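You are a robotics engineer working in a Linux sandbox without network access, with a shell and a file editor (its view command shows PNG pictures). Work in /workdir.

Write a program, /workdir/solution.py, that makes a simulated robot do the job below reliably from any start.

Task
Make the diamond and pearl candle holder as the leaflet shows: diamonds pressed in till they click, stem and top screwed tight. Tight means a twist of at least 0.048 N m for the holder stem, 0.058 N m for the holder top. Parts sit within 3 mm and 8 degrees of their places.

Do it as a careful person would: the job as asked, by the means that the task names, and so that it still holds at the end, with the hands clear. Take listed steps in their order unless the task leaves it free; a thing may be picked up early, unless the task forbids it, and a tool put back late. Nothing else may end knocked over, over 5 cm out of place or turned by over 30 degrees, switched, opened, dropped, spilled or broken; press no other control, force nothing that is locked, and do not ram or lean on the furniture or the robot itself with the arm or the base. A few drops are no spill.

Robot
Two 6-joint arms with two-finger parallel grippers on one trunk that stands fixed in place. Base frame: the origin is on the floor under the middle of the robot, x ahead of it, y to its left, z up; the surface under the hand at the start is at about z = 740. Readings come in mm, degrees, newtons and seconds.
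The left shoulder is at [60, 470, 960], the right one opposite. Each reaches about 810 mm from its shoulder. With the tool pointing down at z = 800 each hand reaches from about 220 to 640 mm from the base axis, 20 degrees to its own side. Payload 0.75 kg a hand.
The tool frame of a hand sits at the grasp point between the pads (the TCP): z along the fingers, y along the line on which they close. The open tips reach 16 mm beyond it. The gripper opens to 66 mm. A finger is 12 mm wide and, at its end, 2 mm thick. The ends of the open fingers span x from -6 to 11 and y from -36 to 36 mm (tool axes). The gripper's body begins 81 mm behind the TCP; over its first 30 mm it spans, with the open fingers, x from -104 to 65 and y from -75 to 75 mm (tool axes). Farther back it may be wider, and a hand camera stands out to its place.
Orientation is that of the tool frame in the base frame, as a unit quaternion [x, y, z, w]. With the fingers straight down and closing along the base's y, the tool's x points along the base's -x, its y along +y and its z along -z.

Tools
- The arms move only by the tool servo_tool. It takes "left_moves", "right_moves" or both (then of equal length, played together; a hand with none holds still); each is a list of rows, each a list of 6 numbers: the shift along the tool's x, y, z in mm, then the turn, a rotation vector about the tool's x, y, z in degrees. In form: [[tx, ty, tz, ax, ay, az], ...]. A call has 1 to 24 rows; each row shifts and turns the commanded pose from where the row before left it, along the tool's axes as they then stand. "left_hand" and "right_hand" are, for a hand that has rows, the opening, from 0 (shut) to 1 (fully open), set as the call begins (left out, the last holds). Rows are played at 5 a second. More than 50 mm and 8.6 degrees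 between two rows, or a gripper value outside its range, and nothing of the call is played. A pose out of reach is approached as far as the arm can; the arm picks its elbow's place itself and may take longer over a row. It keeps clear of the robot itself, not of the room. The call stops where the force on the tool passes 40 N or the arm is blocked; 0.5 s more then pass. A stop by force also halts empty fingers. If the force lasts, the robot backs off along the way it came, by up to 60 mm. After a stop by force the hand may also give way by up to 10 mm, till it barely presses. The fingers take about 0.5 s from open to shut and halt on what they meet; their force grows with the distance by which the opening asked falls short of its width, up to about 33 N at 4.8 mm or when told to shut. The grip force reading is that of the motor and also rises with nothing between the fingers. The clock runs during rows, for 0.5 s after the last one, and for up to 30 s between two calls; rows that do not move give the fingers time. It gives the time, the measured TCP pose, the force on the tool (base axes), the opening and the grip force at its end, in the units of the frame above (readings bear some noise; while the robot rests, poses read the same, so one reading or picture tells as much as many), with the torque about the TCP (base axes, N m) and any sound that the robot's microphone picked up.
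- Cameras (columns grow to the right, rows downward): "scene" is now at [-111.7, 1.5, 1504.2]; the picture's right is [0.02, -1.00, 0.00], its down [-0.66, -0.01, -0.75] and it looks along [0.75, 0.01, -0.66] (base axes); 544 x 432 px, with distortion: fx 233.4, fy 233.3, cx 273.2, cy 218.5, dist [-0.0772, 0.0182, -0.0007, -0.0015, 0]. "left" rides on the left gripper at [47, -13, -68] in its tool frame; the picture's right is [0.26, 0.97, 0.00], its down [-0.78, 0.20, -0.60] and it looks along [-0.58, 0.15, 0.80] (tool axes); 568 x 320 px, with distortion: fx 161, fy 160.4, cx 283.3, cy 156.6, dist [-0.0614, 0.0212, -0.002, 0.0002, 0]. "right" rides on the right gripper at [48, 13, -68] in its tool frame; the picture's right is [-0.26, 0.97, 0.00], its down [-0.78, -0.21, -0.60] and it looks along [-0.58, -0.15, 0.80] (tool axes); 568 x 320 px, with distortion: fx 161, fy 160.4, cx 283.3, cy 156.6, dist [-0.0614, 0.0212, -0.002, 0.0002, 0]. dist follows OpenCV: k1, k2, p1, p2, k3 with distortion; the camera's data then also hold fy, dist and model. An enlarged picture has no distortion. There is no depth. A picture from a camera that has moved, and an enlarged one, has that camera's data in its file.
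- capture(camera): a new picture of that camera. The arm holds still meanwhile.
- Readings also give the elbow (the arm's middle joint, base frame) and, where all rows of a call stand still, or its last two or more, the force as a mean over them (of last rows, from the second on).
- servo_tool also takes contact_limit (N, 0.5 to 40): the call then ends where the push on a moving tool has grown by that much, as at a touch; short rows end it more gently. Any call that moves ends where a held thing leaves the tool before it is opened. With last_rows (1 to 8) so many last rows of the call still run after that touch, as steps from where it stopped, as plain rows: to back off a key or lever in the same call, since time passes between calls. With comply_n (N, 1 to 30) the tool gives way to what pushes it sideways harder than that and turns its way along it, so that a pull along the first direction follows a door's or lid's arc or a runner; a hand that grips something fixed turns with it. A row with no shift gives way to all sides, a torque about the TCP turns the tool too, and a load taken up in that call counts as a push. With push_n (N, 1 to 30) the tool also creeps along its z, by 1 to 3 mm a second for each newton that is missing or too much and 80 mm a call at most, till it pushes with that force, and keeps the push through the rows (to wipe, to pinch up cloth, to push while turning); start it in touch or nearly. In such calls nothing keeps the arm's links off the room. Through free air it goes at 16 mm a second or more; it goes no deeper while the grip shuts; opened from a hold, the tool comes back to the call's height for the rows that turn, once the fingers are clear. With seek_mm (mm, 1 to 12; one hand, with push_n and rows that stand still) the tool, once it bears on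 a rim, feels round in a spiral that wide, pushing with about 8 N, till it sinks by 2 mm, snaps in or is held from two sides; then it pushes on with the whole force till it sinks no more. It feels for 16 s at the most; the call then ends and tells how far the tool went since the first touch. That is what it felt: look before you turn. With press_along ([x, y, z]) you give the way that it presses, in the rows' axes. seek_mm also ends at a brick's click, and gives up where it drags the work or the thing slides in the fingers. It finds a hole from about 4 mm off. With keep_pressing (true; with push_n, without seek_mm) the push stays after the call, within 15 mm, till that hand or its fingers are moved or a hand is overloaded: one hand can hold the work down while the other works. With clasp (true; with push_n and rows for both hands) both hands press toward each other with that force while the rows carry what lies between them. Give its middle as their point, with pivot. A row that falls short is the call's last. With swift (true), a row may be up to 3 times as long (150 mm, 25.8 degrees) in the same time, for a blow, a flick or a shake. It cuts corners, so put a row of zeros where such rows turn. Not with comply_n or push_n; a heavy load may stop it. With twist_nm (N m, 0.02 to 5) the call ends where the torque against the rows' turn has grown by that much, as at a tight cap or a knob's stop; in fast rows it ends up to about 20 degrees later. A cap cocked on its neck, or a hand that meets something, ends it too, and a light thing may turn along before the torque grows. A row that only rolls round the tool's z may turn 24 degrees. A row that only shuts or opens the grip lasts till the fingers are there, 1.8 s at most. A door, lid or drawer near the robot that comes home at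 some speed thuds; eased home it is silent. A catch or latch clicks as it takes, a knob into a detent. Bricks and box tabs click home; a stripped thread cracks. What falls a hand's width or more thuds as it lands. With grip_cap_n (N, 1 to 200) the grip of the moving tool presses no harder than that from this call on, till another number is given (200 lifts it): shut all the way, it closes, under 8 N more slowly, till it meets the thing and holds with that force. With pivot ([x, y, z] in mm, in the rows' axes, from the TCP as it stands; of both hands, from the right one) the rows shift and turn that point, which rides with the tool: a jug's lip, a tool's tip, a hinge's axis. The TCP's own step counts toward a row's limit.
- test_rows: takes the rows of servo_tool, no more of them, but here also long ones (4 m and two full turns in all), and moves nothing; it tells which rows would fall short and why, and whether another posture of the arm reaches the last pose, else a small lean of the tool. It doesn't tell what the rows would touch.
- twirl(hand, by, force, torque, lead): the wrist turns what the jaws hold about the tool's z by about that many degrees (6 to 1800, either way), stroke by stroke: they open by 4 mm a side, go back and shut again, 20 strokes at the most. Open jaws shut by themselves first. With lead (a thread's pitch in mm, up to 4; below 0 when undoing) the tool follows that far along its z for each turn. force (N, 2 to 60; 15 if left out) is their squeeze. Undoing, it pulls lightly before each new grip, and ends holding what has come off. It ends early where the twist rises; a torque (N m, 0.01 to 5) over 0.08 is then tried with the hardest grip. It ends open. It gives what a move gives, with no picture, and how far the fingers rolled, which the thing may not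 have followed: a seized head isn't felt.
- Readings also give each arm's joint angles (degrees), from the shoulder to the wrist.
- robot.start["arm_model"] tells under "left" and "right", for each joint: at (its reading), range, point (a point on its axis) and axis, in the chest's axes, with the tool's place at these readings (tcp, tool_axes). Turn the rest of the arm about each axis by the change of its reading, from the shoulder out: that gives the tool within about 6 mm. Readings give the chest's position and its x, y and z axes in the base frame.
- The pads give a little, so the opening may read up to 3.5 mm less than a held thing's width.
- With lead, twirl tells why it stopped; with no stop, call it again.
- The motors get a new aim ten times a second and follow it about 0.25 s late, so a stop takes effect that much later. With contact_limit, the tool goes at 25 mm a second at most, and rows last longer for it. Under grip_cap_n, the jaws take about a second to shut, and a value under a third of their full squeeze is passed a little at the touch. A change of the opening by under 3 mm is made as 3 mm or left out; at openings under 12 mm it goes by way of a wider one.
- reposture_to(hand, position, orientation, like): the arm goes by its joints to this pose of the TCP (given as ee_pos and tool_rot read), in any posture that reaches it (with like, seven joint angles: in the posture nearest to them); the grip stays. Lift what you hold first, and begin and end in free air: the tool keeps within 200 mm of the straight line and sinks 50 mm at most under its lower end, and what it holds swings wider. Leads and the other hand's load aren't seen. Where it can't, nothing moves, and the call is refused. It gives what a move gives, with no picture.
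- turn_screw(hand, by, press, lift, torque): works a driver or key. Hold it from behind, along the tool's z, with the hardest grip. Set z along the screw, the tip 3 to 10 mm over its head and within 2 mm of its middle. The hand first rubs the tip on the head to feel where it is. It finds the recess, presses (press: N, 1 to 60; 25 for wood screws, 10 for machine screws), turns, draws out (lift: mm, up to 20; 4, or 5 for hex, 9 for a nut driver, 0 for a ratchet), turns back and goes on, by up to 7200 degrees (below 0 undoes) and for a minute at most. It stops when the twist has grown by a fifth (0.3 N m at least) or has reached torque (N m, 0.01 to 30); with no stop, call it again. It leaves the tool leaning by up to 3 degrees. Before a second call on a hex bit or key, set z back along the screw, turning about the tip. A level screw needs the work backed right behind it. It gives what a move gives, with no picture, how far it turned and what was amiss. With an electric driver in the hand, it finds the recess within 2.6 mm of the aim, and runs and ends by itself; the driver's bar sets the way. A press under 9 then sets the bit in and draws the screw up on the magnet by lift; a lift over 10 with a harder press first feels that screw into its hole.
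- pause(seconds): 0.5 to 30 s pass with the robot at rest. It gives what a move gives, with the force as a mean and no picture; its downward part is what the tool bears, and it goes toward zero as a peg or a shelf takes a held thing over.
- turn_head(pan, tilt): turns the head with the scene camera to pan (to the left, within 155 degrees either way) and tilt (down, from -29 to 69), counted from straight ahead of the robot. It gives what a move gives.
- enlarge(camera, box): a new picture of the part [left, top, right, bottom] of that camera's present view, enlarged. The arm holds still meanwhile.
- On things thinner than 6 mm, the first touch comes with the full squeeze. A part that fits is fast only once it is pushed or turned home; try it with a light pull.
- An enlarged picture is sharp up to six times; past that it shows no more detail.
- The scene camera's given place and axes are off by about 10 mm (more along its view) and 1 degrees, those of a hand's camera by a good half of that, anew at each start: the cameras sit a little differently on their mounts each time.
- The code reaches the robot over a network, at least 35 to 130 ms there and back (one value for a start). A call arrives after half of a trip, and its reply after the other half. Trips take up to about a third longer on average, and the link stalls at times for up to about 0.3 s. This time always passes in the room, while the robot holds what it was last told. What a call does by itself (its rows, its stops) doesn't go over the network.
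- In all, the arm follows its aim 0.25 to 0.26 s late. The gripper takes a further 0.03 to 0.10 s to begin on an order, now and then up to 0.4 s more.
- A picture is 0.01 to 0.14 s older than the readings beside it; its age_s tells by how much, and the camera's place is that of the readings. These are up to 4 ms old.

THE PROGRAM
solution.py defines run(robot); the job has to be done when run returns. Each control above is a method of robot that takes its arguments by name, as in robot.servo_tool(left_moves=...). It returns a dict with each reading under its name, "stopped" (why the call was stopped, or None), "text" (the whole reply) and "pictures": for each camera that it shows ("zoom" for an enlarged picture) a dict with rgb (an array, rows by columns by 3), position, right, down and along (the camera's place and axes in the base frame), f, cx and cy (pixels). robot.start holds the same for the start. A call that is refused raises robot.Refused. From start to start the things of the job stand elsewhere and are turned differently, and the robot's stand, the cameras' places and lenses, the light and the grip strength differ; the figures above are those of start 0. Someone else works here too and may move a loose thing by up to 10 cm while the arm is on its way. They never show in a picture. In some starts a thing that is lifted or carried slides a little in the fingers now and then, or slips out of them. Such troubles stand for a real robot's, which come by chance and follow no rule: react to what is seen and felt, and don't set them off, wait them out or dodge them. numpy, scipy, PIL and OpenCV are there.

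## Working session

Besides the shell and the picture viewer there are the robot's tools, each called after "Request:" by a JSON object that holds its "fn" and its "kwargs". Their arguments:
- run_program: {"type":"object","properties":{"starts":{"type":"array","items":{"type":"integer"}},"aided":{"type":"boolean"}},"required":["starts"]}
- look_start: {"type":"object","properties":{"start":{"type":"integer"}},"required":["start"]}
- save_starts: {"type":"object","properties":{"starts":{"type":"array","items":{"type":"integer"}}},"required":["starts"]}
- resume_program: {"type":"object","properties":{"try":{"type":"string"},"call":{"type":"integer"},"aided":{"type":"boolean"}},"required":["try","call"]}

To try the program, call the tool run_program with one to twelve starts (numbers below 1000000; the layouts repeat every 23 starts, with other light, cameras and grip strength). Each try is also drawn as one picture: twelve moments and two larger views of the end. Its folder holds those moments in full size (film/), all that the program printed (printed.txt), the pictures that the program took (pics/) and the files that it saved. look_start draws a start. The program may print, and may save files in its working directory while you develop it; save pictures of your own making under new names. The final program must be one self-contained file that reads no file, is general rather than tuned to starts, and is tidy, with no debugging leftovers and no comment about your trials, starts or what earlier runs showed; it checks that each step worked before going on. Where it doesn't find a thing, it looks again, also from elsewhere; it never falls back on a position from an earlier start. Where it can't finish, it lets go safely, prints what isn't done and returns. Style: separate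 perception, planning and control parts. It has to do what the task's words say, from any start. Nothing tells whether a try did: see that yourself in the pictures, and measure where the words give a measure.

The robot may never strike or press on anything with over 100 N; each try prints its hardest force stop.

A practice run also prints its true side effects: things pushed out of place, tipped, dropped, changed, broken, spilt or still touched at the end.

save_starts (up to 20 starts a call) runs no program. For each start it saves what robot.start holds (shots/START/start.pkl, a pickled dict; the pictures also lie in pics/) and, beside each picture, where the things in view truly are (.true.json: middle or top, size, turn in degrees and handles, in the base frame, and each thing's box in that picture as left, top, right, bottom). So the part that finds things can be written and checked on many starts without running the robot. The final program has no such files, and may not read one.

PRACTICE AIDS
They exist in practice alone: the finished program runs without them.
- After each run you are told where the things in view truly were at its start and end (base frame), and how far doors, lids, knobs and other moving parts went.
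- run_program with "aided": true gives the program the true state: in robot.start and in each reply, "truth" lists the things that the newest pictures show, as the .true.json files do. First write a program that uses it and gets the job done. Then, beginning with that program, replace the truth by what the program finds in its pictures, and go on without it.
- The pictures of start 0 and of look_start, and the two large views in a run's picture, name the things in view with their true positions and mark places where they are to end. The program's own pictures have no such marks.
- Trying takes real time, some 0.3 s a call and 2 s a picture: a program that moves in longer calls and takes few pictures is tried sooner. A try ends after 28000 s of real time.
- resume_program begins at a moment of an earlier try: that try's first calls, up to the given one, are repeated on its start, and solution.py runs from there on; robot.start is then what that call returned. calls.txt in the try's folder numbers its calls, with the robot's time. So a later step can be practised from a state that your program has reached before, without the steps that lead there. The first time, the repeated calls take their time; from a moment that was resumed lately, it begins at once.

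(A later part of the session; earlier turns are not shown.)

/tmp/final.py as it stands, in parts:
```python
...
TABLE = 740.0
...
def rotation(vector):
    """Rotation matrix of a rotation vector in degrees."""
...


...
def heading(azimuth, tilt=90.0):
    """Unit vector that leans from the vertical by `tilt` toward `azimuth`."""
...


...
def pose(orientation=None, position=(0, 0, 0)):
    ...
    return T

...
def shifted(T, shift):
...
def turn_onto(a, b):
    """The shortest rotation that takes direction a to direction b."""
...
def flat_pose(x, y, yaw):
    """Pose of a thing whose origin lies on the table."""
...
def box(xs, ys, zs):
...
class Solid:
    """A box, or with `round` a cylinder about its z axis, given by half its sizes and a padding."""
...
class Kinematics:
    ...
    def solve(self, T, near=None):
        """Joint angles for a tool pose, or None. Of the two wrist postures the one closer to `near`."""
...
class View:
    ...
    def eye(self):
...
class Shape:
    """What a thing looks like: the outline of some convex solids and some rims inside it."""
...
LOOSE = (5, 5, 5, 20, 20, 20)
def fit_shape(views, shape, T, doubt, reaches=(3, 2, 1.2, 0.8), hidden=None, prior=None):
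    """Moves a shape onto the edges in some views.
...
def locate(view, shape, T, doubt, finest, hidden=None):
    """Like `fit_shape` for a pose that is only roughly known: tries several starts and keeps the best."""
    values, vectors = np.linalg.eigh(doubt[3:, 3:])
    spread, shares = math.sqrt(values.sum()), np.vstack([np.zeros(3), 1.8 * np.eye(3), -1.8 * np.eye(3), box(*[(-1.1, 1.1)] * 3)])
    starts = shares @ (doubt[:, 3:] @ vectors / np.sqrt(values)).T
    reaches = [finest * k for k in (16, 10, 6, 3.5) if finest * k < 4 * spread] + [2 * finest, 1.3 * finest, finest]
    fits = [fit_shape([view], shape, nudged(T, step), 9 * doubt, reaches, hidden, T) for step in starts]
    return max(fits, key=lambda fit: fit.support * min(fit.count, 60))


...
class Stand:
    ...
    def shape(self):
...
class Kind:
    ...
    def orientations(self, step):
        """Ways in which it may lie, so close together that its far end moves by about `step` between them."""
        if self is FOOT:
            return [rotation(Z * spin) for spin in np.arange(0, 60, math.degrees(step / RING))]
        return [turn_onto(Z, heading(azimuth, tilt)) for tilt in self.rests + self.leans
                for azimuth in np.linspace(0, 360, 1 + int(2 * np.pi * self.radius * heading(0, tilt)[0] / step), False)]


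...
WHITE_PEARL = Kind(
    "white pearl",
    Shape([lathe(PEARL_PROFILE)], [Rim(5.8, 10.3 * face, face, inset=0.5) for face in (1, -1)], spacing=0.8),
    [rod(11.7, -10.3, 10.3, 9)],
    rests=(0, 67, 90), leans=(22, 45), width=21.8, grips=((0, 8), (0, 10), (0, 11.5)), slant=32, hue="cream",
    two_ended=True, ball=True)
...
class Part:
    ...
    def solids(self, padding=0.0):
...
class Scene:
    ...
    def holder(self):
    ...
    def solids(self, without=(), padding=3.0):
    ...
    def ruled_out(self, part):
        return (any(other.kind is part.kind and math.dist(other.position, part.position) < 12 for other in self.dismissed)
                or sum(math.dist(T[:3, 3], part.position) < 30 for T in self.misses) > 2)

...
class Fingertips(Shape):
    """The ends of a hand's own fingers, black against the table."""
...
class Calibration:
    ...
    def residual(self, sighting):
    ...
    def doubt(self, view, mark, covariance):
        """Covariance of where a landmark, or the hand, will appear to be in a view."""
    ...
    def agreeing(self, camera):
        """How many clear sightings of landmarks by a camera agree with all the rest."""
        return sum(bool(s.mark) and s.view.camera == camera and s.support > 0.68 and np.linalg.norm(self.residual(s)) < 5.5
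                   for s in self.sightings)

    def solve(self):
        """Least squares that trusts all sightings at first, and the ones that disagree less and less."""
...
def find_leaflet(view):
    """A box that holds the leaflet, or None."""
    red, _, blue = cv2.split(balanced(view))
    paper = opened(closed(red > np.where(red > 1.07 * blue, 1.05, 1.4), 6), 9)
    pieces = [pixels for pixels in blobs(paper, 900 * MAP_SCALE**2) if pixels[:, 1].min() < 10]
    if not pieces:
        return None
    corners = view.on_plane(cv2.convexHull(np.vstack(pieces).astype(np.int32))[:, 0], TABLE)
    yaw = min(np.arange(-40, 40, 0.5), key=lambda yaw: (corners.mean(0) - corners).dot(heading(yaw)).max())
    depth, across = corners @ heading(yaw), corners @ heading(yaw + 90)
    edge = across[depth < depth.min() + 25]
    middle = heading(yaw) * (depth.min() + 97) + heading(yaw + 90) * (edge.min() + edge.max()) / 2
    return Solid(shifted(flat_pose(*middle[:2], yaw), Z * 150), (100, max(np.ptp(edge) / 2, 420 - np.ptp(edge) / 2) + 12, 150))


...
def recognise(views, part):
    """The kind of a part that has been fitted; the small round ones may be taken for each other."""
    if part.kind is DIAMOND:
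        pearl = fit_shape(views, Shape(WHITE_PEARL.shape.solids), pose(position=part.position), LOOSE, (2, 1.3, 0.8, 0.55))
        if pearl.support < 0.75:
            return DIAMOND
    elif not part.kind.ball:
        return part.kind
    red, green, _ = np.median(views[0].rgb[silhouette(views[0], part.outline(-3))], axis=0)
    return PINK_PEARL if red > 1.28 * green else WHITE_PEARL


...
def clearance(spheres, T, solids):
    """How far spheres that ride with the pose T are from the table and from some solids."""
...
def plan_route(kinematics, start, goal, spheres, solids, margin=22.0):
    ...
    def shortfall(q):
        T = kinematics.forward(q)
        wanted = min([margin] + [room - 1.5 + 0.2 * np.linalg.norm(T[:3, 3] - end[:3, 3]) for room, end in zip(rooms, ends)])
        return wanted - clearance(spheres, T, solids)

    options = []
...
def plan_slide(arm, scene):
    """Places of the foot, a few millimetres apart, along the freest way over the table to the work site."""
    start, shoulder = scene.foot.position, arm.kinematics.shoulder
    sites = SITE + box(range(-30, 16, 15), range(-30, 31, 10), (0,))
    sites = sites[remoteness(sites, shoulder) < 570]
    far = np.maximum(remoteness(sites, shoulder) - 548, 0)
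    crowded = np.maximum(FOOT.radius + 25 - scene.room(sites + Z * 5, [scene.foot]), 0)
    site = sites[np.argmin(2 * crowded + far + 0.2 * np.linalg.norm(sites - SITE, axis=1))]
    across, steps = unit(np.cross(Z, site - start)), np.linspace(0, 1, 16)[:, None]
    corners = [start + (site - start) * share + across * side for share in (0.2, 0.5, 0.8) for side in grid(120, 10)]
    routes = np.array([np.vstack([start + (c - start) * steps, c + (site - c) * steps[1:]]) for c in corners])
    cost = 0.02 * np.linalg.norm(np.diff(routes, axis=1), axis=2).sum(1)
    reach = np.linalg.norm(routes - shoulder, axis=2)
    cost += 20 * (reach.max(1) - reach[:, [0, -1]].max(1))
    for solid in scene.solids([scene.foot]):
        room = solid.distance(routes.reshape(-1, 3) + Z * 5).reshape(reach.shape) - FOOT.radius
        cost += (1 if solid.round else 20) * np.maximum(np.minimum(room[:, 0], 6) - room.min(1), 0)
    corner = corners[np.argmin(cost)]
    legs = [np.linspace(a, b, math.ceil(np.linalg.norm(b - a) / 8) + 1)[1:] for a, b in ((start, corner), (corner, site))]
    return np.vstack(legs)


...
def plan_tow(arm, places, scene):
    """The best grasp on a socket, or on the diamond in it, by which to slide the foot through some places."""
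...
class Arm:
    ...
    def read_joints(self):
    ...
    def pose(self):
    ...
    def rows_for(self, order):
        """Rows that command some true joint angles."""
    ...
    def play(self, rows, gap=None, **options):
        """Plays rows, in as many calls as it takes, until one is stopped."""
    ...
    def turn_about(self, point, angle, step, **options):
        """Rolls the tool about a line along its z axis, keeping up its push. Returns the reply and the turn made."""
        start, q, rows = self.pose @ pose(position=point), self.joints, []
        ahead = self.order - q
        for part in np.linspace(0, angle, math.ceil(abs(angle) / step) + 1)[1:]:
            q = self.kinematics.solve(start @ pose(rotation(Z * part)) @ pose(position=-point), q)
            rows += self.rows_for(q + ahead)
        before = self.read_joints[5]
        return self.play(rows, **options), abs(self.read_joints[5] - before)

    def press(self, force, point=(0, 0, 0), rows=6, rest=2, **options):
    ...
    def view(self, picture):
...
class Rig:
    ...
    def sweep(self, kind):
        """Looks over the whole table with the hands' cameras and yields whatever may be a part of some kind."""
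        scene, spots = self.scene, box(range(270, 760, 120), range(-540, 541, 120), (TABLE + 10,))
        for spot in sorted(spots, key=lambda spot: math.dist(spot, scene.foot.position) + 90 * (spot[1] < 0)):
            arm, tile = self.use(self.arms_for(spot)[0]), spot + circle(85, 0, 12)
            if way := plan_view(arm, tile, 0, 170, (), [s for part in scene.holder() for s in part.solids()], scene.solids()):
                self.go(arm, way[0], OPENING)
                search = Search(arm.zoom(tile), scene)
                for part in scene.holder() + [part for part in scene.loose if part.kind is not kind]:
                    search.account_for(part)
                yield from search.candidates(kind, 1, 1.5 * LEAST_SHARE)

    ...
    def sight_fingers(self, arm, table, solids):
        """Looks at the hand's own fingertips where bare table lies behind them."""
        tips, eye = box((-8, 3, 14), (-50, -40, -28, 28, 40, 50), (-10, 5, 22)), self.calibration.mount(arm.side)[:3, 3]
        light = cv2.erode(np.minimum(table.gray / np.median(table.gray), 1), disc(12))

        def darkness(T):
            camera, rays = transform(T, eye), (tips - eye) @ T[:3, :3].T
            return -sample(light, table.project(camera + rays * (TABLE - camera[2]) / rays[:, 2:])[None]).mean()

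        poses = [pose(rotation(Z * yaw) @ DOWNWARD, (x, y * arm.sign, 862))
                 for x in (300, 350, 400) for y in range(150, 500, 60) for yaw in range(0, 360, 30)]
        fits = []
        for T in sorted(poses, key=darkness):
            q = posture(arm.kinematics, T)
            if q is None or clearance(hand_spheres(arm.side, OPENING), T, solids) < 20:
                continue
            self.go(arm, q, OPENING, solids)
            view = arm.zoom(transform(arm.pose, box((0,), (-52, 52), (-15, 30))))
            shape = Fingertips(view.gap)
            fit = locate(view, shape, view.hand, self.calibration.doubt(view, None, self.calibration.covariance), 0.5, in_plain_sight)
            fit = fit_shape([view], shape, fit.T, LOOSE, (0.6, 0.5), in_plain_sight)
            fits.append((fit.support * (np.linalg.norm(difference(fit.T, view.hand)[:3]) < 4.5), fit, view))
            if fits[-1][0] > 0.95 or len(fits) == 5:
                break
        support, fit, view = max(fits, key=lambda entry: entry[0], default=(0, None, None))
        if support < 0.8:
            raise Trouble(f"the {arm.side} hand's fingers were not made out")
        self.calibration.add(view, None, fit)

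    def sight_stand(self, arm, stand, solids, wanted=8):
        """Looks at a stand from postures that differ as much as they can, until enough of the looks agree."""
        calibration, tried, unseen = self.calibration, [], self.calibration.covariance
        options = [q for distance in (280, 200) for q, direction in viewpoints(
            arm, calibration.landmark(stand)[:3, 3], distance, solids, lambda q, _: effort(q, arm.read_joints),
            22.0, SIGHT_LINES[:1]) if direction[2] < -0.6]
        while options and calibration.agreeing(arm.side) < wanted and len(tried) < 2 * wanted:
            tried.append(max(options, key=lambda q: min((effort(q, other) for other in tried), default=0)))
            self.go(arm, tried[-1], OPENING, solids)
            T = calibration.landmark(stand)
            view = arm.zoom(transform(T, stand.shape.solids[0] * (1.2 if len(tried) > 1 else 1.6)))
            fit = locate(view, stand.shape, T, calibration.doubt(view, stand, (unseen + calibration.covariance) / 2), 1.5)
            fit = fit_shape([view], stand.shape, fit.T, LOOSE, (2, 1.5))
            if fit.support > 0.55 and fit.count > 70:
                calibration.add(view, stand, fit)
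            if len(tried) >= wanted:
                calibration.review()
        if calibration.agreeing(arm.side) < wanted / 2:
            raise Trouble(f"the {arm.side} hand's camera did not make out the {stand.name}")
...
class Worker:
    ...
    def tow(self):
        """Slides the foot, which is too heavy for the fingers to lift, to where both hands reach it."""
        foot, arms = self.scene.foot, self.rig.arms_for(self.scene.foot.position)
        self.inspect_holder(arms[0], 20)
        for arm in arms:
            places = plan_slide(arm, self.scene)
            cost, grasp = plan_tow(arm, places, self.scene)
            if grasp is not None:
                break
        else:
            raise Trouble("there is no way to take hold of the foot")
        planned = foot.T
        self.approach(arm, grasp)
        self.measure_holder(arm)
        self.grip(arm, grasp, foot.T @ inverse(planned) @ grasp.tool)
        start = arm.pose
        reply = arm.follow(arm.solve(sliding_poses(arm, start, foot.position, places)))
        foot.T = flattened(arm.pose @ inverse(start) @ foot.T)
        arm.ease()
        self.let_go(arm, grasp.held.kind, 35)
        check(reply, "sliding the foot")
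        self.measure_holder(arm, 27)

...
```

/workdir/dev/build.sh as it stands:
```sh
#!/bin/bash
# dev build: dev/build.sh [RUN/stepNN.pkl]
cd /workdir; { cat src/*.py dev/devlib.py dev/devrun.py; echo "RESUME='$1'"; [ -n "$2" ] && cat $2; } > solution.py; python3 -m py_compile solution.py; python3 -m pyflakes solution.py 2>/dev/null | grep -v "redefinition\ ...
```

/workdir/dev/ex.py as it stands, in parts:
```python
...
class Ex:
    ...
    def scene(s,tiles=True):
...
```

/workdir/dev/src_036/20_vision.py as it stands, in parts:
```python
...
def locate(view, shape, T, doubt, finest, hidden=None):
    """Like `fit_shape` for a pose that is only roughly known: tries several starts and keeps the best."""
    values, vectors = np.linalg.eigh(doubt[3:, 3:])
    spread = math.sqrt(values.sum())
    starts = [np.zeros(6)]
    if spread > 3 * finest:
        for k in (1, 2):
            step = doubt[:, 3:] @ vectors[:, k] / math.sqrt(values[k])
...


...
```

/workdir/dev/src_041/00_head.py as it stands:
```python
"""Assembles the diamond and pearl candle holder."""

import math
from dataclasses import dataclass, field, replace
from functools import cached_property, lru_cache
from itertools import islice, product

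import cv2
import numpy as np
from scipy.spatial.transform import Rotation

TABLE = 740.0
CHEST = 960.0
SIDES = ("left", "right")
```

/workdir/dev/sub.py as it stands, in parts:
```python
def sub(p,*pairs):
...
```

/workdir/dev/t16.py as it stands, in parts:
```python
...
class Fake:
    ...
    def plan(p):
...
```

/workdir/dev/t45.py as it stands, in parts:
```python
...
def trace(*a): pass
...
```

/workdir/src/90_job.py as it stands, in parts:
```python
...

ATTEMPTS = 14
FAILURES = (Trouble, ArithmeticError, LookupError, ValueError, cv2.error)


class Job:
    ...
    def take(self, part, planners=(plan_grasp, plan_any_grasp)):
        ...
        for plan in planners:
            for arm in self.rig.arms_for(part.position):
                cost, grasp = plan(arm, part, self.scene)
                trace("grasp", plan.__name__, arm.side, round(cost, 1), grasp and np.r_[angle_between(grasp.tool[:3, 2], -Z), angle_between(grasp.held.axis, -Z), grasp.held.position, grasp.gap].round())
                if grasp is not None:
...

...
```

View /workdir/start0/pics/000_scene.png

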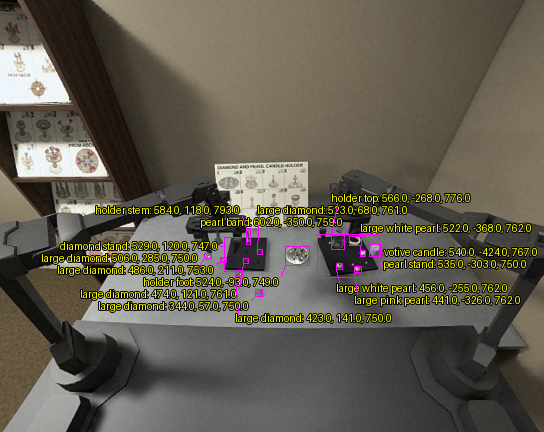

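```bash
cd /workdir && cat > /tmp/e3.py <<'EOF'
exec(open('dev/sub.py').read())
sub('src/20_vision.py',
'''    spread, shares = math.sqrt(values.sum()), np.vstack([np.zeros(3), 1.8 * np.eye(3), -1.8 * np.eye(3), box(*[(-1.1, 1.1)] * 3)])
''','''    spread = math.sqrt(values.sum())
    shares = np.vstack([np.zeros(3), 1.8 * np.eye(3), -1.8 * np.eye(3), box(*[(-1.1, 1.1)] * 3)])
''')
sub('src/22_parts.py',
'''        return [turn_onto(Z, heading(azimuth, tilt)) for tilt in self.rests + self.leans
                for azimuth in np.linspace(0, 360, 1 + int(2 * np.pi * self.radius * heading(0, tilt)[0] / step), False)]
''','''        steps = 2 * np.pi * self.radius / step
        return [turn_onto(Z, heading(azimuth, tilt)) for tilt in self.rests + self.leans
                for azimuth in np.linspace(0, 360, 1 + int(steps * heading(0, tilt)[0]), False)]
''',
'''        return (any(other.kind is part.kind and math.dist(other.position, part.position) < 12 for other in self.dismissed)
''','''        """Whether a part that seems to be there has been looked at, or reached for, in vain before."""
        phantoms = [other.position for other in self.dismissed if other.kind is part.kind]
        return (any(math.dist(place, part.position) < 12 for place in phantoms)
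''')
sub('src/25_calibration.py',
'''        return sum(bool(s.mark) and s.view.camera == camera and s.support > 0.68 and np.linalg.norm(self.residual(s)) < 5.5
                   for s in self.sightings)
''','''        clear = [s for s in self.sightings if s.mark and s.view.camera == camera and s.support > 0.68]
        return sum(np.linalg.norm(self.residual(s)) < 5.5 for s in clear)
''')
sub('src/30_survey.py',
'''    return Solid(shifted(flat_pose(*middle[:2], yaw), Z * 150), (100, max(np.ptp(edge) / 2, 420 - np.ptp(edge) / 2) + 12, 150))
''','''    half_width = max(np.ptp(edge) / 2, 420 - np.ptp(edge) / 2) + 12
    return Solid(shifted(flat_pose(*middle[:2], yaw), Z * 150), (100, half_width, 150))
''')
sub('src/35_closeups.py',
'''        pearl = fit_shape(views, Shape(WHITE_PEARL.shape.solids), pose(position=part.position), LOOSE, (2, 1.3, 0.8, 0.55))
''','''        ball = Shape(WHITE_PEARL.shape.solids)
        pearl = fit_shape(views, ball, pose(position=part.position), LOOSE, (2, 1.3, 0.8, 0.55))
''')
sub('src/40_routes.py',
'''        wanted = min([margin] + [room - 1.5 + 0.2 * np.linalg.norm(T[:3, 3] - end[:3, 3]) for room, end in zip(rooms, ends)])
        return wanted - clearance(spheres, T, solids)
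''','''        near_ends = [room - 1.5 + 0.2 * math.dist(T[:3, 3], end[:3, 3]) for room, end in zip(rooms, ends)]
        return min(margin, *near_ends) - clearance(spheres, T, solids)
''')
sub('src/45_grasps.py',
'''    legs = [np.linspace(a, b, math.ceil(np.linalg.norm(b - a) / 8) + 1)[1:] for a, b in ((start, corner), (corner, site))]
    return np.vstack(legs)
''','''    legs = (start, corner), (corner, site)
    return np.vstack([np.linspace(a, b, math.ceil(math.dist(a, b) / 8) + 1)[1:] for a, b in legs])
''')
sub('src/60_rig.py',
'''        scene, spots = self.scene, box(range(270, 760, 120), range(-540, 541, 120), (TABLE + 10,))
''','''        scene, spots = self.scene, box(range(270, 760, 120), range(-540, 541, 120), (TABLE + 10,))
        screens = [solid for part in scene.holder() for solid in part.solids()]
''',
'[s for part in scene.holder() for s in part.solids()], scene.solids()','screens, scene.solids()',
'''            shape = Fingertips(view.gap)
            fit = locate(view, shape, view.hand, self.calibration.doubt(view, None, self.calibration.covariance), 0.5, in_plain_sight)
''','''            shape, doubt = Fingertips(view.gap), self.calibration.doubt(view, None, self.calibration.covariance)
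            fit = locate(view, shape, view.hand, doubt, 0.5, in_plain_sight)
''',
'''            fit = locate(view, stand.shape, T, calibration.doubt(view, stand, (unseen + calibration.covariance) / 2), 1.5)
''','''            doubt = calibration.doubt(view, stand, (unseen + calibration.covariance) / 2)
            fit = locate(view, stand.shape, T, doubt, 1.5)
''')
sub('src/70_handling.py',
'''            cost, grasp = plan_tow(arm, places, self.scene)
            trace("tow", arm.side, cost, places[::6])
''','''            _, grasp = plan_tow(arm, places, self.scene)
            trace("tow", arm.side, _)
''')
sub('src/90_job.py','cost, grasp = plan(arm, part, self.scene)','_, grasp = plan(arm, part, self.scene)','round(cost, 1)','round(_, 1)',
'''ATTEMPTS = 14
FAILURES = (Trouble, ArithmeticError, LookupError, ValueError, cv2.error)
''','''ATTEMPTS = 14  # for each step of the leaflet
FAILURES = (Trouble, ArithmeticError, LookupError, ValueError, cv2.error)  # also of a fit that has nothing to go by
''')
sub('src/50_arm.py',
'''        start, q, rows = self.pose @ pose(position=point), self.joints, []
        ahead = self.order - q
        for part in np.linspace(0, angle, math.ceil(abs(angle) / step) + 1)[1:]:
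            q = self.kinematics.solve(start @ pose(rotation(Z * part)) @ pose(position=-point), q)
            rows += self.rows_for(q + ahead)
        before = self.read_joints[5]
        return self.play(rows, **options), abs(self.read_joints[5] - before)
''','''        start, ahead, before = self.pose @ pose(position=point), self.order - self.joints, self.read_joints[5]
        turns = np.linspace(0, angle, math.ceil(abs(angle) / step) + 1)[1:]
        path = self.solve(start @ pose(rotation(Z * turn)) @ pose(position=-point) for turn in turns)
        reply = self.play([row for q in path for row in self.rows_for(q + ahead)], **options)
        return reply, abs(self.read_joints[5] - before)
''')
EOF
python3 /tmp/e3.py; python3 dev/final.py /tmp/final.py; python3 -m pyflakes /tmp/final.py; cat src/00_head.py | head -3
```

```text
2827 lines
"""Assembles the diamond and pearl candle holder."""
import math
python3.13: No module named pyflakes
```

```bash
cd /workdir && dev/build.sh "" && df -h /workdir | tail -1 && du -sh runs
```

```text
(no output)
```

Request:
{"fn": "run_program", "kwargs": {"starts": [32,33,34,35,36,37,38,39,40,41,42,50], "aided": true}}

```text
start 32: the program ran to its end; ended at 1522 s after 825 calls; force stops 0; side effects: none; picture: runs/042_start32/film.png
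truly, at the start (base frame, mm): holder foot middle [498.0, 15.0, 749.0], turned -37.0 degrees; large white pearl middle [515.0, -171.0, 762.0], turned -21.0 degrees; large pink pearl middle [556.0, -317.0, 750.0], turned 121.0 degrees; large white pearl middle [636.0, -324.0, 750.0], turned 148.0 degrees; pearl band middle [486.0, -239.0, 759.0], turned -36.0 degrees; votive candle middle [579.0, -250.0, 779.0], turned 14.0 degrees; large diamond middle [592.0, 359.0, 750.0], turned 15.0 degrees; large diamond middle [442.0, 144.0, 749.0], turned -92.0 degrees; large diamond middle [515.0, 168.0, 761.0], turned -90.0 degrees; large diamond middle [505.0, 367.0, 750.0], turned -178.0 degrees; large diamond middle [565.0, 220.0, 761.0], turned -90.0 degrees; large diamond middle [643.0, -41.0, 750.0], turned -110.0 degrees; holder stem middle [625.0, 220.0, 793.0], turned -90.0 degrees; holder top middle [634.0, 31.0, 764.0], turned 93.0 degrees; diamond stand middle [570.0, 220.0, 747.0], turned -90.0 degrees; pearl stand middle [585.0, -200.0, 750.0], turned -90.0 degrees
truly, at the end (base frame, mm): holder foot middle [337.0, 2.0, 749.0], turned -49.0 degrees; large white pearl middle [337.0, 2.0, 778.0], turned -58.0 degrees; large white pearl middle [337.0, 2.0, 820.0], turned -155.0 degrees; pearl band middle [338.0, 2.0, 857.0], turned -36.0 degrees; votive candle middle [337.0, 2.0, 878.0], turned 80.0 degrees; large diamond middle [347.0, 31.0, 763.0], turned 52.0 degrees; large diamond middle [357.0, -22.0, 763.0], turned -108.0 degrees; large diamond middle [327.0, -27.0, 763.0], turned -133.0 degrees; large diamond middle [367.0, 8.0, 763.0], turned 42.0 degrees; large diamond middle [306.0, -4.0, 763.0], turned -116.0 degrees; large diamond middle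 [316.0, 25.0, 763.0], turned -139.0 degrees; holder stem middle [337.0, 2.0, 794.0], turned -152.0 degrees; holder top middle [337.0, 2.0, 854.0], turned 175.0 degrees; diamond stand middle [571.0, 220.0, 747.0], turned -90.0 degrees
Trying again: the holder is no longer where it was
The candle holder is made.

start 33: the program ran to its end; ended at 1550 s after 822 calls; force stops 0; side effects: none; picture: runs/042_start33/film.png
truly, at the start (base frame, mm): holder foot middle [462.0, 63.0, 749.0], turned 98.0 degrees; large white pearl middle [500.0, -108.0, 762.0], turned 15.0 degrees; large pink pearl middle [482.0, -305.0, 750.0], turned -65.0 degrees; large white pearl middle [534.0, -307.0, 750.0], turned -13.0 degrees; pearl band middle [427.0, -160.0, 758.0], turned -29.0 degrees; votive candle middle [594.0, -232.0, 779.0], turned 118.0 degrees; large diamond middle [514.0, 414.0, 750.0], turned 104.0 degrees; large diamond middle [412.0, 186.0, 750.0], turned -42.0 degrees; large diamond middle [657.0, 241.0, 750.0], turned -65.0 degrees; large diamond middle [612.0, 380.0, 750.0], turned -24.0 degrees; large diamond middle [425.0, 353.0, 749.0], turned 123.0 degrees; large diamond middle [565.0, 143.0, 750.0], turned -9.0 degrees; holder stem middle [575.0, 270.0, 793.0], turned -90.0 degrees; holder top middle [573.0, -36.0, 764.0], turned -15.0 degrees; diamond stand middle [520.0, 270.0, 747.0], turned -90.0 degrees; pearl stand middle [531.0, -154.0, 750.0], turned -93.0 degrees
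truly, at the end (base frame, mm): holder foot middle [341.0, -4.0, 749.0], turned 75.0 degrees; large white pearl middle [340.0, -4.0, 778.0], turned 25.0 degrees; large pink pearl middle [341.0, -4.0, 799.0], turned -179.0 degrees; large white pearl middle [341.0, -4.0, 820.0], turned -114.0 degrees; pearl band middle [341.0, -4.0, 857.0], turned -15.0 degrees; votive candle middle [340.0, -5.0, 878.0], turned 159.0 degrees; large diamond middle [333.0, -34.0, 763.0], turned 174.0 degrees; large diamond middle [363.0, -26.0, 763.0], turned 72.0 degrees; large diamond middle [318.0, 17.0, 763.0], turned 34.0 degrees; large diamond middle [348.0, 26.0, 763.0], turned 86.0 degrees; large diamond middle [370.0, 4.0, 763.0], turned 93.0 degrees; large diamond middle [311.0, -13.0, 763.0], turned -179.0 degrees; holder stem middle [341.0, -4.0, 794.0], turned -82.0 degrees; holder top middle [341.0, -4.0, 854.0], turned 70.0 degrees; diamond stand middle [520.0, 268.0, 747.0], turned -90.0 degrees
The candle holder is made.

start 34: the program did not end by itself; ended at 623 s after 349 calls; force stops 0; side effects: none; picture: runs/042_start34/film.png
truly, at the start (base frame, mm): holder foot middle [463.0, 159.0, 749.0], turned 106.0 degrees; large white pearl middle [451.0, -18.0, 762.0], turned -54.0 degrees; large pink pearl middle [469.0, -225.0, 750.0], turned 172.0 degrees; large white pearl middle [525.0, -195.0, 762.0], turned 36.0 degrees; pearl band middle [436.0, -143.0, 759.0], turned -28.0 degrees; votive candle middle [605.0, -226.0, 767.0], turned 61.0 degrees; large diamond middle [326.0, 367.0, 750.0], turned 24.0 degrees; large diamond middle [412.0, 329.0, 753.0], turned 180.0 degrees; large diamond middle [465.0, 268.0, 761.0],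 turned -90.0 degrees; large diamond middle [504.0, 436.0, 750.0], turned 53.0 degrees; large diamond middle [515.0, 320.0, 761.0], turned -90.0 degrees; large diamond middle [515.0, 268.0, 761.0], turned -90.0 degrees; holder stem middle [575.0, 320.0, 793.0], turned -90.0 degrees; holder top middle [552.0, 25.0, 763.0], turned -148.0 degrees; diamond stand middle [520.0, 320.0, 747.0], turned -90.0 degrees; pearl stand middle [535.0, -100.0, 750.0], turned -90.0 degrees
truly, at the end (base frame, mm): holder foot middle [341.0, 9.0, 749.0], turned 91.0 degrees; large white pearl middle [451.0, -18.0, 762.0], turned -54.0 degrees; large pink pearl middle [469.0, -225.0, 750.0], turned 172.0 degrees; large white pearl middle [525.0, -195.0, 762.0], turned 36.0 degrees; pearl band middle [436.0, -143.0, 759.0], turned -28.0 degrees; votive candle middle [605.0, -226.0, 767.0], turned 61.0 degrees; large diamond middle [342.0, -22.0, 763.0], turned 62.0 degrees; large diamond middle [368.0, -6.0, 763.0], turned -110.0 degrees; large diamond middle [315.0, -7.0, 763.0], turned 167.0 degrees; large diamond middle [368.0, 25.0, 763.0], turned 54.0 degrees; large diamond middle [314.0, 24.0, 763.0], turned -136.0 degrees; large diamond middle [341.0, 40.0, 763.0], turned -142.0 degrees; holder stem middle [574.0, 320.0, 793.0], turned -90.0 degrees; holder top middle [552.0, 25.0, 763.0], turned -148.0 degrees; diamond stand middle [519.0, 320.0, 747.0], turned -90.0 degrees

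start 35: the program ran to its end; ended at 1515 s after 822 calls; force stops 0; side effects: none; picture: runs/042_start35/film.png
truly, at the start (base frame, mm): holder foot middle [534.0, 18.0, 749.0], turned -158.0 degrees; large white pearl middle [632.0, -184.0, 762.0], turned -9.0 degrees; large pink pearl middle [612.0, -328.0, 750.0], turned -149.0 degrees; large white pearl middle [531.0, -251.0, 762.0], turned -112.0 degrees; pearl band middle [551.0, -358.0, 747.0], turned -95.0 degrees; votive candle middle [451.0, -340.0, 758.0], turned 6.0 degrees; large diamond middle [519.0, 352.0, 750.0], turned 168.0 degrees; large diamond middle [499.0, 118.0, 750.0], turned -153.0 degrees; large diamond middle [341.0, 136.0, 750.0], turned 103.0 degrees; large diamond middle [604.0, 341.0, 749.0], turned -13.0 degrees; large diamond middle [515.0, 220.0, 761.0], turned -90.0 degrees; large diamond middle [551.0, 119.0, 750.0], turned 61.0 degrees; holder stem middle [575.0, 220.0, 793.0], turned -90.0 degrees; holder top middle [577.0, -105.0, 776.0], turned -21.0 degrees; diamond stand middle [520.0, 220.0, 747.0], turned -90.0 degrees; pearl stand middle [534.0, -186.0, 750.0], turned -88.0 degrees
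truly, at the end (base frame, mm): holder foot middle [352.0, 9.0, 749.0], turned -153.0 degrees; large pink pearl middle [352.0, 10.0, 799.0], turned -94.0 degrees; large white pearl middle [352.0, 9.0, 778.0], turned 145.0 degrees; pearl band middle [352.0, 9.0, 857.0], turned 10.0 degrees; votive candle middle [352.0, 9.0, 878.0], turned -4.0 degrees; large diamond middle [380.0, 24.0, 763.0], turned 62.0 degrees; large diamond middle [354.0, 40.0, 763.0], turned 168.0 degrees; large diamond middle [378.0, -7.0, 763.0], turned 71.0 degrees; large diamond middle [326.0, 26.0, 763.0], turned -163.0 degrees; large diamond middle [351.0, -22.0, 763.0], turned -86.0 degrees; large diamond middle [325.0, -5.0, 763.0], turned 167.0 degrees; holder stem middle [352.0, 9.0, 794.0], turned -110.0 degrees; holder top middle [352.0, 9.0, 854.0], turned 4.0 degrees; diamond stand middle [520.0, 220.0, 747.0], turned -90.0 degrees; pearl stand middle [534.0, -185.0, 750.0], turned -88.0 degrees
The candle holder is made.

start 36: the program ran to its end; ended at 1508 s after 823 calls; force stops 0; side effects: none; picture: runs/042_start36/film.png
truly, at the start (base frame, mm): holder foot middle [460.0, -12.0, 749.0], turned 84.0 degrees; large white pearl middle [516.0, -180.0, 762.0], turned 163.0 degrees; large pink pearl middle [606.0, -201.0, 762.0], turned 18.0 degrees; large white pearl middle [469.0, -316.0, 751.0], turned -171.0 degrees; pearl band middle [604.0, -303.0, 758.0], turned 58.0 degrees; votive candle middle [521.0, -331.0, 767.0], turned 78.0 degrees; large diamond middle [521.0, 358.0, 750.0], turned 30.0 degrees; large diamond middle [409.0, 133.0, 750.0], turned 18.0 degrees; large diamond middle [392.0, 181.0, 749.0], turned 100.0 degrees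; large diamond middle [588.0, 359.0, 750.0], turned -79.0 degrees; large diamond middle [316.0, 178.0, 750.0], turned 155.0 degrees; large diamond middle [590.0, -55.0, 750.0], turned -41.0 degrees; holder stem middle [575.0, 220.0, 793.0], turned -90.0 degrees; holder top middle [523.0, -118.0, 776.0], turned -166.0 degrees; diamond stand middle [520.0, 220.0, 747.0], turned -90.0 degrees; pearl stand middle [535.0, -200.0, 750.0], turned -90.0 degrees
truly, at the end (base frame, mm): holder foot middle [337.0, -14.0, 749.0], turned 79.0 degrees; large white pearl middle [336.0, -14.0, 820.0], turned 179.0 degrees; large pink pearl middle [336.0, -14.0, 799.0], turned 13.0 degrees; large white pearl middle [336.0, -14.0, 778.0], turned -179.0 degrees; pearl band middle [337.0, -14.0, 857.0], turned 89.0 degrees; votive candle middle [337.0, -14.0, 878.0], turned 95.0 degrees; large diamond middle [308.0, -24.0, 763.0], turned 144.0 degrees; large diamond middle [366.0, -4.0, 763.0], turned 77.0 degrees; large diamond middle [331.0, -45.0, 763.0], turned -9.0 degrees; large diamond middle [343.0, 16.0, 763.0], turned 87.0 degrees; large diamond middle [360.0, -34.0, 763.0], turned 78.0 degrees; large diamond middle [313.0, 6.0, 763.0], turned -43.0 degrees; holder stem middle [337.0, -14.0, 794.0], turned -136.0 degrees; holder top middle [337.0, -14.0, 854.0], turned -97.0 degrees; diamond stand middle [520.0, 220.0, 747.0], turned -90.0 degrees; pearl stand middle [535.0, -200.0, 750.0], turned -90.0 degrees
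The candle holder is made.

start 37: the program ran to its end; ended at 1663 s after 886 calls; force stops 0; side effects: none; picture: runs/042_start37/film.png
truly, at the start (base frame, mm): holder foot middle [446.0, 65.0, 749.0], turned -57.0 degrees; large white pearl middle [500.0, -124.0, 762.0], turned -152.0 degrees; large pink pearl middle [442.0, -293.0, 750.0], turned -128.0 degrees; large white pearl middle [466.0, -242.0, 762.0], turned 5.0 degrees; pearl band middle [551.0, -214.0, 759.0], turned 94.0 degrees; votive candle middle [539.0, -282.0, 767.0], turned 8.0 degrees; large diamond middle [492.0, 361.0, 754.0], turned 91.0 degrees; large diamond middle [465.0, 270.0, 761.0], turned -90.0 degrees; large diamond middle [465.0, 218.0, 761.0], turned -90.0 degrees; large diamond middle [633.0, 296.0, 750.0], turned -171.0 degrees; large diamond middle [632.0, 158.0, 750.0], turned 173.0 degrees; large diamond middle [528.0, 175.0, 750.0], turned -85.0 degrees; holder stem middle [575.0, 270.0, 793.0], turned -90.0 degrees; holder top middle [577.0, -19.0, 764.0], turned 103.0 degrees; diamond stand middle [520.0, 270.0, 747.0], turned -90.0 degrees; pearl stand middle [525.0, -147.0, 750.0], turned -90.0 degrees
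truly, at the end (base frame, mm): holder foot middle [335.0, -9.0, 749.0], turned -76.0 degrees; large white pearl middle [336.0, -8.0, 820.0], turned -108.0 degrees; large pink pearl middle [336.0, -8.0, 799.0], turned -135.0 degrees; large white pearl middle [335.0, -9.0, 778.0], turned 44.0 degrees; pearl band middle [336.0, -8.0, 857.0], turned 151.0 degrees; votive candle middle [335.0, -9.0, 878.0], turned -167.0 degrees; large diamond middle [313.0, -30.0, 763.0], turned 158.0 degrees; large diamond middle [343.0, -39.0, 763.0], turned -174.0 degrees; large diamond middle [365.0, -17.0, 763.0], turned -75.0 degrees; large diamond middle [328.0, 21.0, 763.0], turned -158.0 degrees; large diamond middle [306.0, 0.0, 763.0], turned 68.0 degrees; large diamond middle [358.0, 13.0, 763.0], turned 61.0 degrees; holder stem middle [335.0, -9.0, 794.0], turned -106.0 degrees; holder top middle [335.0, -9.0, 854.0], turned 139.0 degrees; diamond stand middle [520.0, 270.0, 747.0], turned -90.0 degrees
Trying again: no diamond is to be had
Trying again: no diamond is to be had
The candle holder is made.

start 38: the program ran to its end; ended at 1574 s after 818 calls; force stops 0; side effects: none; picture: runs/042_start38/film.png
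truly, at the start (base frame, mm): holder foot middle [524.0, -23.0, 749.0], turned -93.0 degrees; large white pearl middle [454.0, -201.0, 762.0], turned -151.0 degrees; large pink pearl middle [465.0, -250.0, 762.0], turned -90.0 degrees; large white pearl middle [455.0, -363.0, 750.0], turned -174.0 degrees; pearl band middle [523.0, -334.0, 759.0], turned 167.0 degrees; votive candle middle [604.0, -381.0, 767.0], turned -134.0 degrees; large diamond middle [432.0, 309.0, 750.0], turned -34.0 degrees; large diamond middle [465.0, 170.0, 761.0], turned -90.0 degrees; large diamond middle [460.0, 27.0, 750.0], turned 91.0 degrees; large diamond middle [509.0, 266.0, 754.0], turned 100.0 degrees; large diamond middle [515.0, 170.0, 761.0], turned -90.0 degrees; large diamond middle [575.0, 64.0, 750.0], turned 170.0 degrees; holder stem middle [575.0, 170.0, 793.0], turned -90.0 degrees; holder top middle [559.0, -134.0, 764.0], turned -30.0 degrees; pearl stand middle [535.0, -250.0, 750.0], turned -90.0 degrees; diamond stand middle [520.0, 170.0, 747.0], turned -90.0 degrees
truly, at the end (base frame, mm): holder foot middle [346.0, -9.0, 749.0], turned -82.0 degrees; large white pearl middle [346.0, -9.0, 778.0], turned 19.0 degrees; large pink pearl middle [346.0, -9.0, 799.0], turned -94.0 degrees; large white pearl middle [345.0, -9.0, 820.0], turned -173.0 degrees; pearl band middle [346.0, -8.0, 857.0], turned 141.0 degrees; votive candle middle [346.0, -8.0, 878.0], turned -97.0 degrees; large diamond middle [350.0, -39.0, 763.0], turned 73.0 degrees; large diamond middle [321.0, -28.0, 763.0], turned -165.0 degrees; large diamond middle [375.0, -20.0, 763.0], turned 152.0 degrees; large diamond middle [370.0, 10.0, 763.0], turned 101.0 degrees; large diamond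 middle [317.0, 3.0, 763.0], turned -139.0 degrees; large diamond middle [341.0, 22.0, 763.0], turned 29.0 degrees; holder stem middle [346.0, -9.0, 794.0], turned -120.0 degrees; holder top middle [346.0, -9.0, 854.0], turned 38.0 degrees; pearl stand middle [535.0, -250.0, 750.0], turned -90.0 degrees; diamond stand middle [519.0, 171.0, 747.0], turned -90.0 degrees
Trying again: the diamond is no longer where it was
The candle holder is made.

start 39: the program ran to its end; ended at 1543 s after 816 calls; force stops 0; side effects: none; picture: runs/042_start39/film.png
truly, at the start (base frame, mm): holder foot middle [568.0, -83.0, 749.0], turned 57.0 degrees; large white pearl middle [538.0, -212.0, 762.0], turned -141.0 degrees; large pink pearl middle [482.0, -447.0, 750.0], turned -85.0 degrees; large white pearl middle [559.0, -311.0, 762.0], turned -125.0 degrees; pearl band middle [487.0, -378.0, 756.0], turned -161.0 degrees; votive candle middle [611.0, -452.0, 767.0], turned -165.0 degrees; large diamond middle [460.0, 130.0, 754.0], turned -162.0 degrees; large diamond middle [515.0, 120.0, 761.0], turned -90.0 degrees; large diamond middle [426.0, 86.0, 750.0], turned 63.0 degrees; large diamond middle [580.0, 290.0, 750.0], turned -21.0 degrees; large diamond middle [687.0, 126.0, 750.0], turned -77.0 degrees; large diamond middle [565.0, 68.0, 761.0], turned -90.0 degrees; holder stem middle [625.0, 120.0, 793.0], turned -90.0 degrees; holder top middle [615.0, -213.0, 776.0], turned -68.0 degrees; pearl stand middle [583.0, -298.0, 750.0], turned -93.0 degrees; diamond stand middle [570.0, 120.0, 747.0], turned -90.0 degrees
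truly, at the end (base frame, mm): holder foot middle [350.0, -16.0, 749.0], turned 62.0 degrees; large white pearl middle [350.0, -16.0, 778.0], turned -105.0 degrees; large pink pearl middle [351.0, -16.0, 799.0], turned -28.0 degrees; large white pearl middle [351.0, -16.0, 820.0], turned 171.0 degrees; pearl band middle [351.0, -16.0, 857.0], turned 31.0 degrees; votive candle middle [351.0, -16.0, 878.0], turned -96.0 degrees; large diamond middle [381.0, -15.0, 763.0], turned -27.0 degrees; large diamond middle [336.0, -43.0, 763.0], turned -110.0 degrees; large diamond middle [367.0, -42.0, 763.0], turned 99.0 degrees; large diamond middle [319.0, -17.0, 763.0], turned 137.0 degrees; large diamond middle [334.0, 11.0, 763.0], turned -111.0 degrees; large diamond middle [365.0, 12.0, 763.0], turned -166.0 degrees; holder stem middle [350.0, -16.0, 794.0], turned -150.0 degrees; holder top middle [350.0, -16.0, 854.0], turned 25.0 degrees; pearl stand middle [584.0, -298.0, 750.0], turned -93.0 degrees
The candle holder is made.

start 40: the program ran to its end; ended at 1642 s after 878 calls; force stops 0; side effects: none; picture: runs/042_start40/film.png
truly, at the start (base frame, mm): holder foot middle [447.0, -23.0, 749.0], turned -99.0 degrees; large white pearl middle [599.0, -181.0, 762.0], turned -72.0 degrees; large pink pearl middle [457.0, -186.0, 762.0], turned -64.0 degrees; large white pearl middle [541.0, -193.0, 762.0], turned 92.0 degrees; pearl band middle [533.0, -270.0, 759.0], turned -24.0 degrees; votive candle middle [468.0, -355.0, 758.0], turned -3.0 degrees; large diamond middle [436.0, 327.0, 750.0], turned -2.0 degrees; large diamond middle [434.0, 222.0, 754.0], turned -164.0 degrees; large diamond middle [482.0, 156.0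, 761.0], turned -85.0 degrees; large diamond middle [604.0, 340.0, 750.0], turned 143.0 degrees; large diamond middle [527.0, 212.0, 761.0], turned -85.0 degrees; large diamond middle [593.0, 56.0, 750.0], turned -156.0 degrees; holder stem middle [587.0, 217.0, 793.0], turned -85.0 degrees; holder top middle [586.0, -112.0, 776.0], turned 94.0 degrees; diamond stand middle [532.0, 213.0, 747.0], turned -85.0 degrees; pearl stand middle [535.0, -200.0, 750.0], turned -90.0 degrees
truly, at the end (base frame, mm): holder foot middle [341.0, -3.0, 749.0], turned -87.0 degrees; large pink pearl middle [341.0, -3.0, 799.0], turned -23.0 degrees; large white pearl middle [341.0, -3.0, 778.0], turned 124.0 degrees; pearl band middle [341.0, -3.0, 857.0], turned 4.0 degrees; votive candle middle [340.0, -3.0, 877.0], turned -177.0 degrees; large diamond middle [343.0, -34.0, 763.0], turned 70.0 degrees; large diamond middle [369.0, -17.0, 763.0], turned 97.0 degrees; large diamond middle [367.0, 14.0, 763.0], turned -98.0 degrees; large diamond middle [339.0, 28.0, 763.0], turned -173.0 degrees; large diamond middle [315.0, -20.0, 763.0], turned -109.0 degrees; large diamond middle [313.0, 11.0, 763.0], turned 92.0 degrees; holder stem middle [341.0, -3.0, 794.0], turned -134.0 degrees; holder top middle [341.0, -3.0, 854.0], turned 98.0 degrees; diamond stand middle [533.0, 210.0, 747.0], turned -85.0 degrees; pearl stand middle [535.0, -199.0, 750.0], turned -90.0 degrees
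The candle holder is made.

start 41: the program ran to its end; ended at 1618 s after 849 calls; force stops 0; side effects: none; picture: runs/042_start41/film.png
truly, at the start (base frame, mm): holder foot middle [468.0, 21.0, 749.0], turned -87.0 degrees; large white pearl middle [662.0, -199.0, 751.0], turned -58.0 degrees; large pink pearl middle [471.0, -191.0, 762.0], turned -92.0 degrees; large white pearl middle [521.0, -324.0, 751.0], turned -9.0 degrees; pearl band middle [449.0, -322.0, 747.0], turned -125.0 degrees; votive candle middle [523.0, -230.0, 779.0], turned -132.0 degrees; large diamond middle [441.0, 339.0, 749.0], turned -4.0 degrees; large diamond middle [465.0, 220.0, 761.0], turned -90.0 degrees; large diamond middle [465.0, 168.0, 761.0], turned -90.0 degrees; large diamond middle [451.0, 361.0, 750.0], turned -55.0 degrees; large diamond middle [624.0, 289.0, 749.0], turned 5.0 degrees; large diamond middle [575.0, 130.0, 750.0], turned -54.0 degrees; holder stem middle [575.0, 220.0, 793.0], turned -90.0 degrees; holder top middle [547.0, -144.0, 776.0], turned 180.0 degrees; diamond stand middle [520.0, 220.0, 747.0], turned -90.0 degrees; pearl stand middle [541.0, -193.0, 750.0], turned -92.0 degrees
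truly, at the end (base frame, mm): holder foot middle [348.0, -6.0, 749.0], turned -111.0 degrees; large white pearl middle [349.0, -6.0, 820.0], turned -95.0 degrees; large pink pearl middle [348.0, -6.0, 799.0], turned -54.0 degrees; large white pearl middle [349.0, -5.0, 778.0], turned -43.0 degrees; pearl band middle [348.0, -7.0, 857.0], turned -72.0 degrees; votive candle middle [348.0, -5.0, 878.0], turned -108.0 degrees; large diamond middle [368.0, -30.0, 763.0], turned -147.0 degrees; large diamond middle [379.0, -1.0, 763.0], turned 174.0 degrees; large diamond middle [318.0, -11.0, 763.0], turned -163.0 degrees; large diamond middle [337.0, -35.0, 763.0], turned 172.0 degrees; large diamond middle [359.0, 23.0, 763.0], turned 62.0 degrees; large diamond middle [329.0, 18.0, 763.0], turned 18.0 degrees; holder stem middle [348.0, -6.0, 794.0], turned -116.0 degrees; holder top middle [348.0, -6.0, 854.0], turned -126.0 degrees; diamond stand middle [521.0, 224.0, 747.0], turned -88.0 degrees; pearl stand middle [541.0, -193.0, 750.0], turned -92.0 degrees
Trying again: the white pearl does not go into its place
The candle holder is made.

start 42: the program ran to its end; ended at 1522 s after 805 calls; force stops 0; side effects: none; picture: runs/042_start42/film.png
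truly, at the start (base frame, mm): holder foot middle [472.0, -43.0, 749.0], turned -48.0 degrees; large white pearl middle [478.0, -167.0, 762.0], turned 174.0 degrees; large pink pearl middle [523.0, -326.0, 762.0], turned -154.0 degrees; large white pearl middle [460.0, -386.0, 750.0], turned 6.0 degrees; pearl band middle [451.0, -243.0, 759.0], turned 101.0 degrees; votive candle middle [552.0, -254.0, 779.0], turned -1.0 degrees; large diamond middle [580.0, 297.0, 750.0], turned 148.0 degrees; large diamond middle [427.0, 155.0, 754.0], turned -141.0 degrees; large diamond middle [593.0, 40.0, 750.0], turned 69.0 degrees; large diamond middle [439.0, 317.0, 750.0], turned -44.0 degrees; large diamond middle [515.0, 170.0, 761.0], turned -90.0 degrees; large diamond middle [574.0, -7.0, 750.0], turned -95.0 degrees; holder stem middle [575.0, 170.0, 793.0], turned -90.0 degrees; holder top middle [593.0, -195.0, 776.0], turned -90.0 degrees; diamond stand middle [520.0, 170.0, 747.0], turned -90.0 degrees; pearl stand middle [535.0, -250.0, 750.0], turned -90.0 degrees
truly, at the end (base frame, mm): holder foot middle [340.0, -2.0, 749.0], turned -29.0 degrees; large white pearl middle [340.0, -2.0, 820.0], turned -143.0 degrees; large pink pearl middle [340.0, -2.0, 799.0], turned 25.0 degrees; large white pearl middle [340.0, -2.0, 778.0], turned 129.0 degrees; pearl band middle [340.0, -3.0, 857.0], turned 131.0 degrees; votive candle middle [340.0, -2.0, 878.0], turned -35.0 degrees; large diamond middle [313.0, -18.0, 763.0], turned 115.0 degrees; large diamond middle [367.0, -17.0, 763.0], turned 36.0 degrees; large diamond middle [340.0, 29.0, 763.0], turned -32.0 degrees; large diamond middle [340.0, -33.0, 763.0], turned 154.0 degrees; large diamond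 middle [367.0, 14.0, 763.0], turned -173.0 degrees; large diamond middle [313.0, 13.0, 763.0], turned -38.0 degrees; holder stem middle [340.0, -2.0, 794.0], turned -120.0 degrees; holder top middle [340.0, -2.0, 854.0], turned -24.0 degrees; pearl stand middle [535.0, -250.0, 750.0], turned -90.0 degrees
The candle holder is made.

start 50: the program ran to its end; ended at 1684 s after 891 calls; force stops 0; side effects: none; picture: runs/042_start50/film.png
truly, at the start (base frame, mm): holder foot middle [574.0, -21.0, 749.0], turned -48.0 degrees; large white pearl middle [536.0, -212.0, 762.0], turned -114.0 degrees; large pink pearl middle [501.0, -381.0, 751.0], turned -54.0 degrees; large white pearl middle [565.0, -319.0, 762.0], turned 3.0 degrees; pearl band middle [640.0, -384.0, 747.0], turned 135.0 degrees; votive candle middle [598.0, -241.0, 779.0], turned -41.0 degrees; large diamond middle [588.0, 277.0, 750.0], turned 6.0 degrees; large diamond middle [515.0, 170.0, 761.0], turned -90.0 degrees; large diamond middle [515.0, 118.0, 761.0], turned -90.0 degrees; large diamond middle [559.0, 334.0, 750.0], turned 111.0 degrees; large diamond middle [475.0, 126.0, 754.0], turned -168.0 degrees; large diamond middle [639.0, 27.0, 750.0], turned 83.0 degrees; holder stem middle [625.0, 170.0, 793.0], turned -90.0 degrees; holder top middle [623.0, -164.0, 776.0], turned -59.0 degrees; pearl stand middle [589.0, -254.0, 750.0], turned -91.0 degrees; diamond stand middle [570.0, 170.0, 747.0], turned -90.0 degrees
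truly, at the end (base frame, mm): holder foot middle [349.0, -4.0, 749.0], turned -45.0 degrees; large white pearl middle [349.0, -5.0, 778.0], turned -118.0 degrees; large pink pearl middle [350.0, -4.0, 799.0], turned 146.0 degrees; large white pearl middle [350.0, -4.0, 820.0], turned 168.0 degrees; pearl band middle [349.0, -4.0, 857.0], turned -178.0 degrees; votive candle middle [350.0, -3.0, 878.0], turned -14.0 degrees; large diamond middle [327.0, 18.0, 763.0], turned 8.0 degrees; large diamond middle [379.0, 4.0, 763.0], turned -108.0 degrees; large diamond middle [341.0, -34.0, 763.0], turned -111.0 degrees; large diamond middle [319.0, -12.0, 763.0], turned 93.0 degrees; large diamond middle [371.0, -26.0, 763.0], turned 83.0 degrees; large diamond middle [357.0, 26.0, 763.0], turned -147.0 degrees; holder stem middle [349.0, -4.0, 794.0], turned -145.0 degrees; holder top middle [349.0, -4.0, 854.0], turned 28.0 degrees; pearl stand middle [589.0, -253.0, 750.0], turned -91.0 degrees
Trying again: reaching for the holder top: something is in the way
The candle holder is made.
```

```bash
cd /workdir; ls runs/042_start34; tail -5 runs/042_start34/o.txt | cut -c1-200; cat runs/042_start34/printed.txt | tail; tail -3 runs/042_start34/calls.txt | cut -c1-200; free -m; cat /sys/fs/cgroup/memory.events /sys/fs/cgroup/memory.peak /sys/fs/cgroup/memory.max 2>/dev/null; dmesg 2>/dev/null | tail -5; df -h /workdir | tail -1; du -sh runs; head -c 300 solution.py; tail -c 100 solution.py
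```

```text
calls.txt
cases
film
film.png
fits
log.pks
o.txt
pics
printed.txt
solution.py
step01.pkl
step02.pkl
step03.pkl
step04.pkl
step05.pkl
step06.pkl
step07.pkl
[333]   over miss [-0.1 -0.5 -0.1] F [-2.7, 6.1, 3.7] gap 20.6 
[334]   in miss [ 0.2 -0.7 -1.2] F [-5.4, 6.8, 9.1] gap 20.6 
[335]   funnel miss [ 0.4 -0.7 -7.1] F [-3.3, 5.0, 10.6] gap 20.6 
[335]   down miss [ 0.3 -0.6 -0.4] F [-3.3, 5.0, 10.6] gap 20.6 
[338] === STEP 7 holder stem t 616 cpu 135 wall 941
347 622.8 s enlarge
348 622.9 s enlarge
349 622.9 s enlarge
               total        used        free      shared  buff/cache   available
Mem:            3984         355        3655          13         194        3628
Swap:              0           0           0
/dev/vda        252G   13G   69G  16% /
11G	runs
"""Assembles the diamond and pearl candle holder."""

import math
from dataclasses import dataclass, field, replace
from functools import cached_property, lru_cache
from itertools import islice, product

import cv2
import numpy as np
from scipy.spatial.transform import Rotation

TABLE = 740.0
CHEST e,_time.process_time()-_t0,_time.time()-_w0),'left',len(_J.to_do()),'unheard',_J.unheard)
RESUME=''
```

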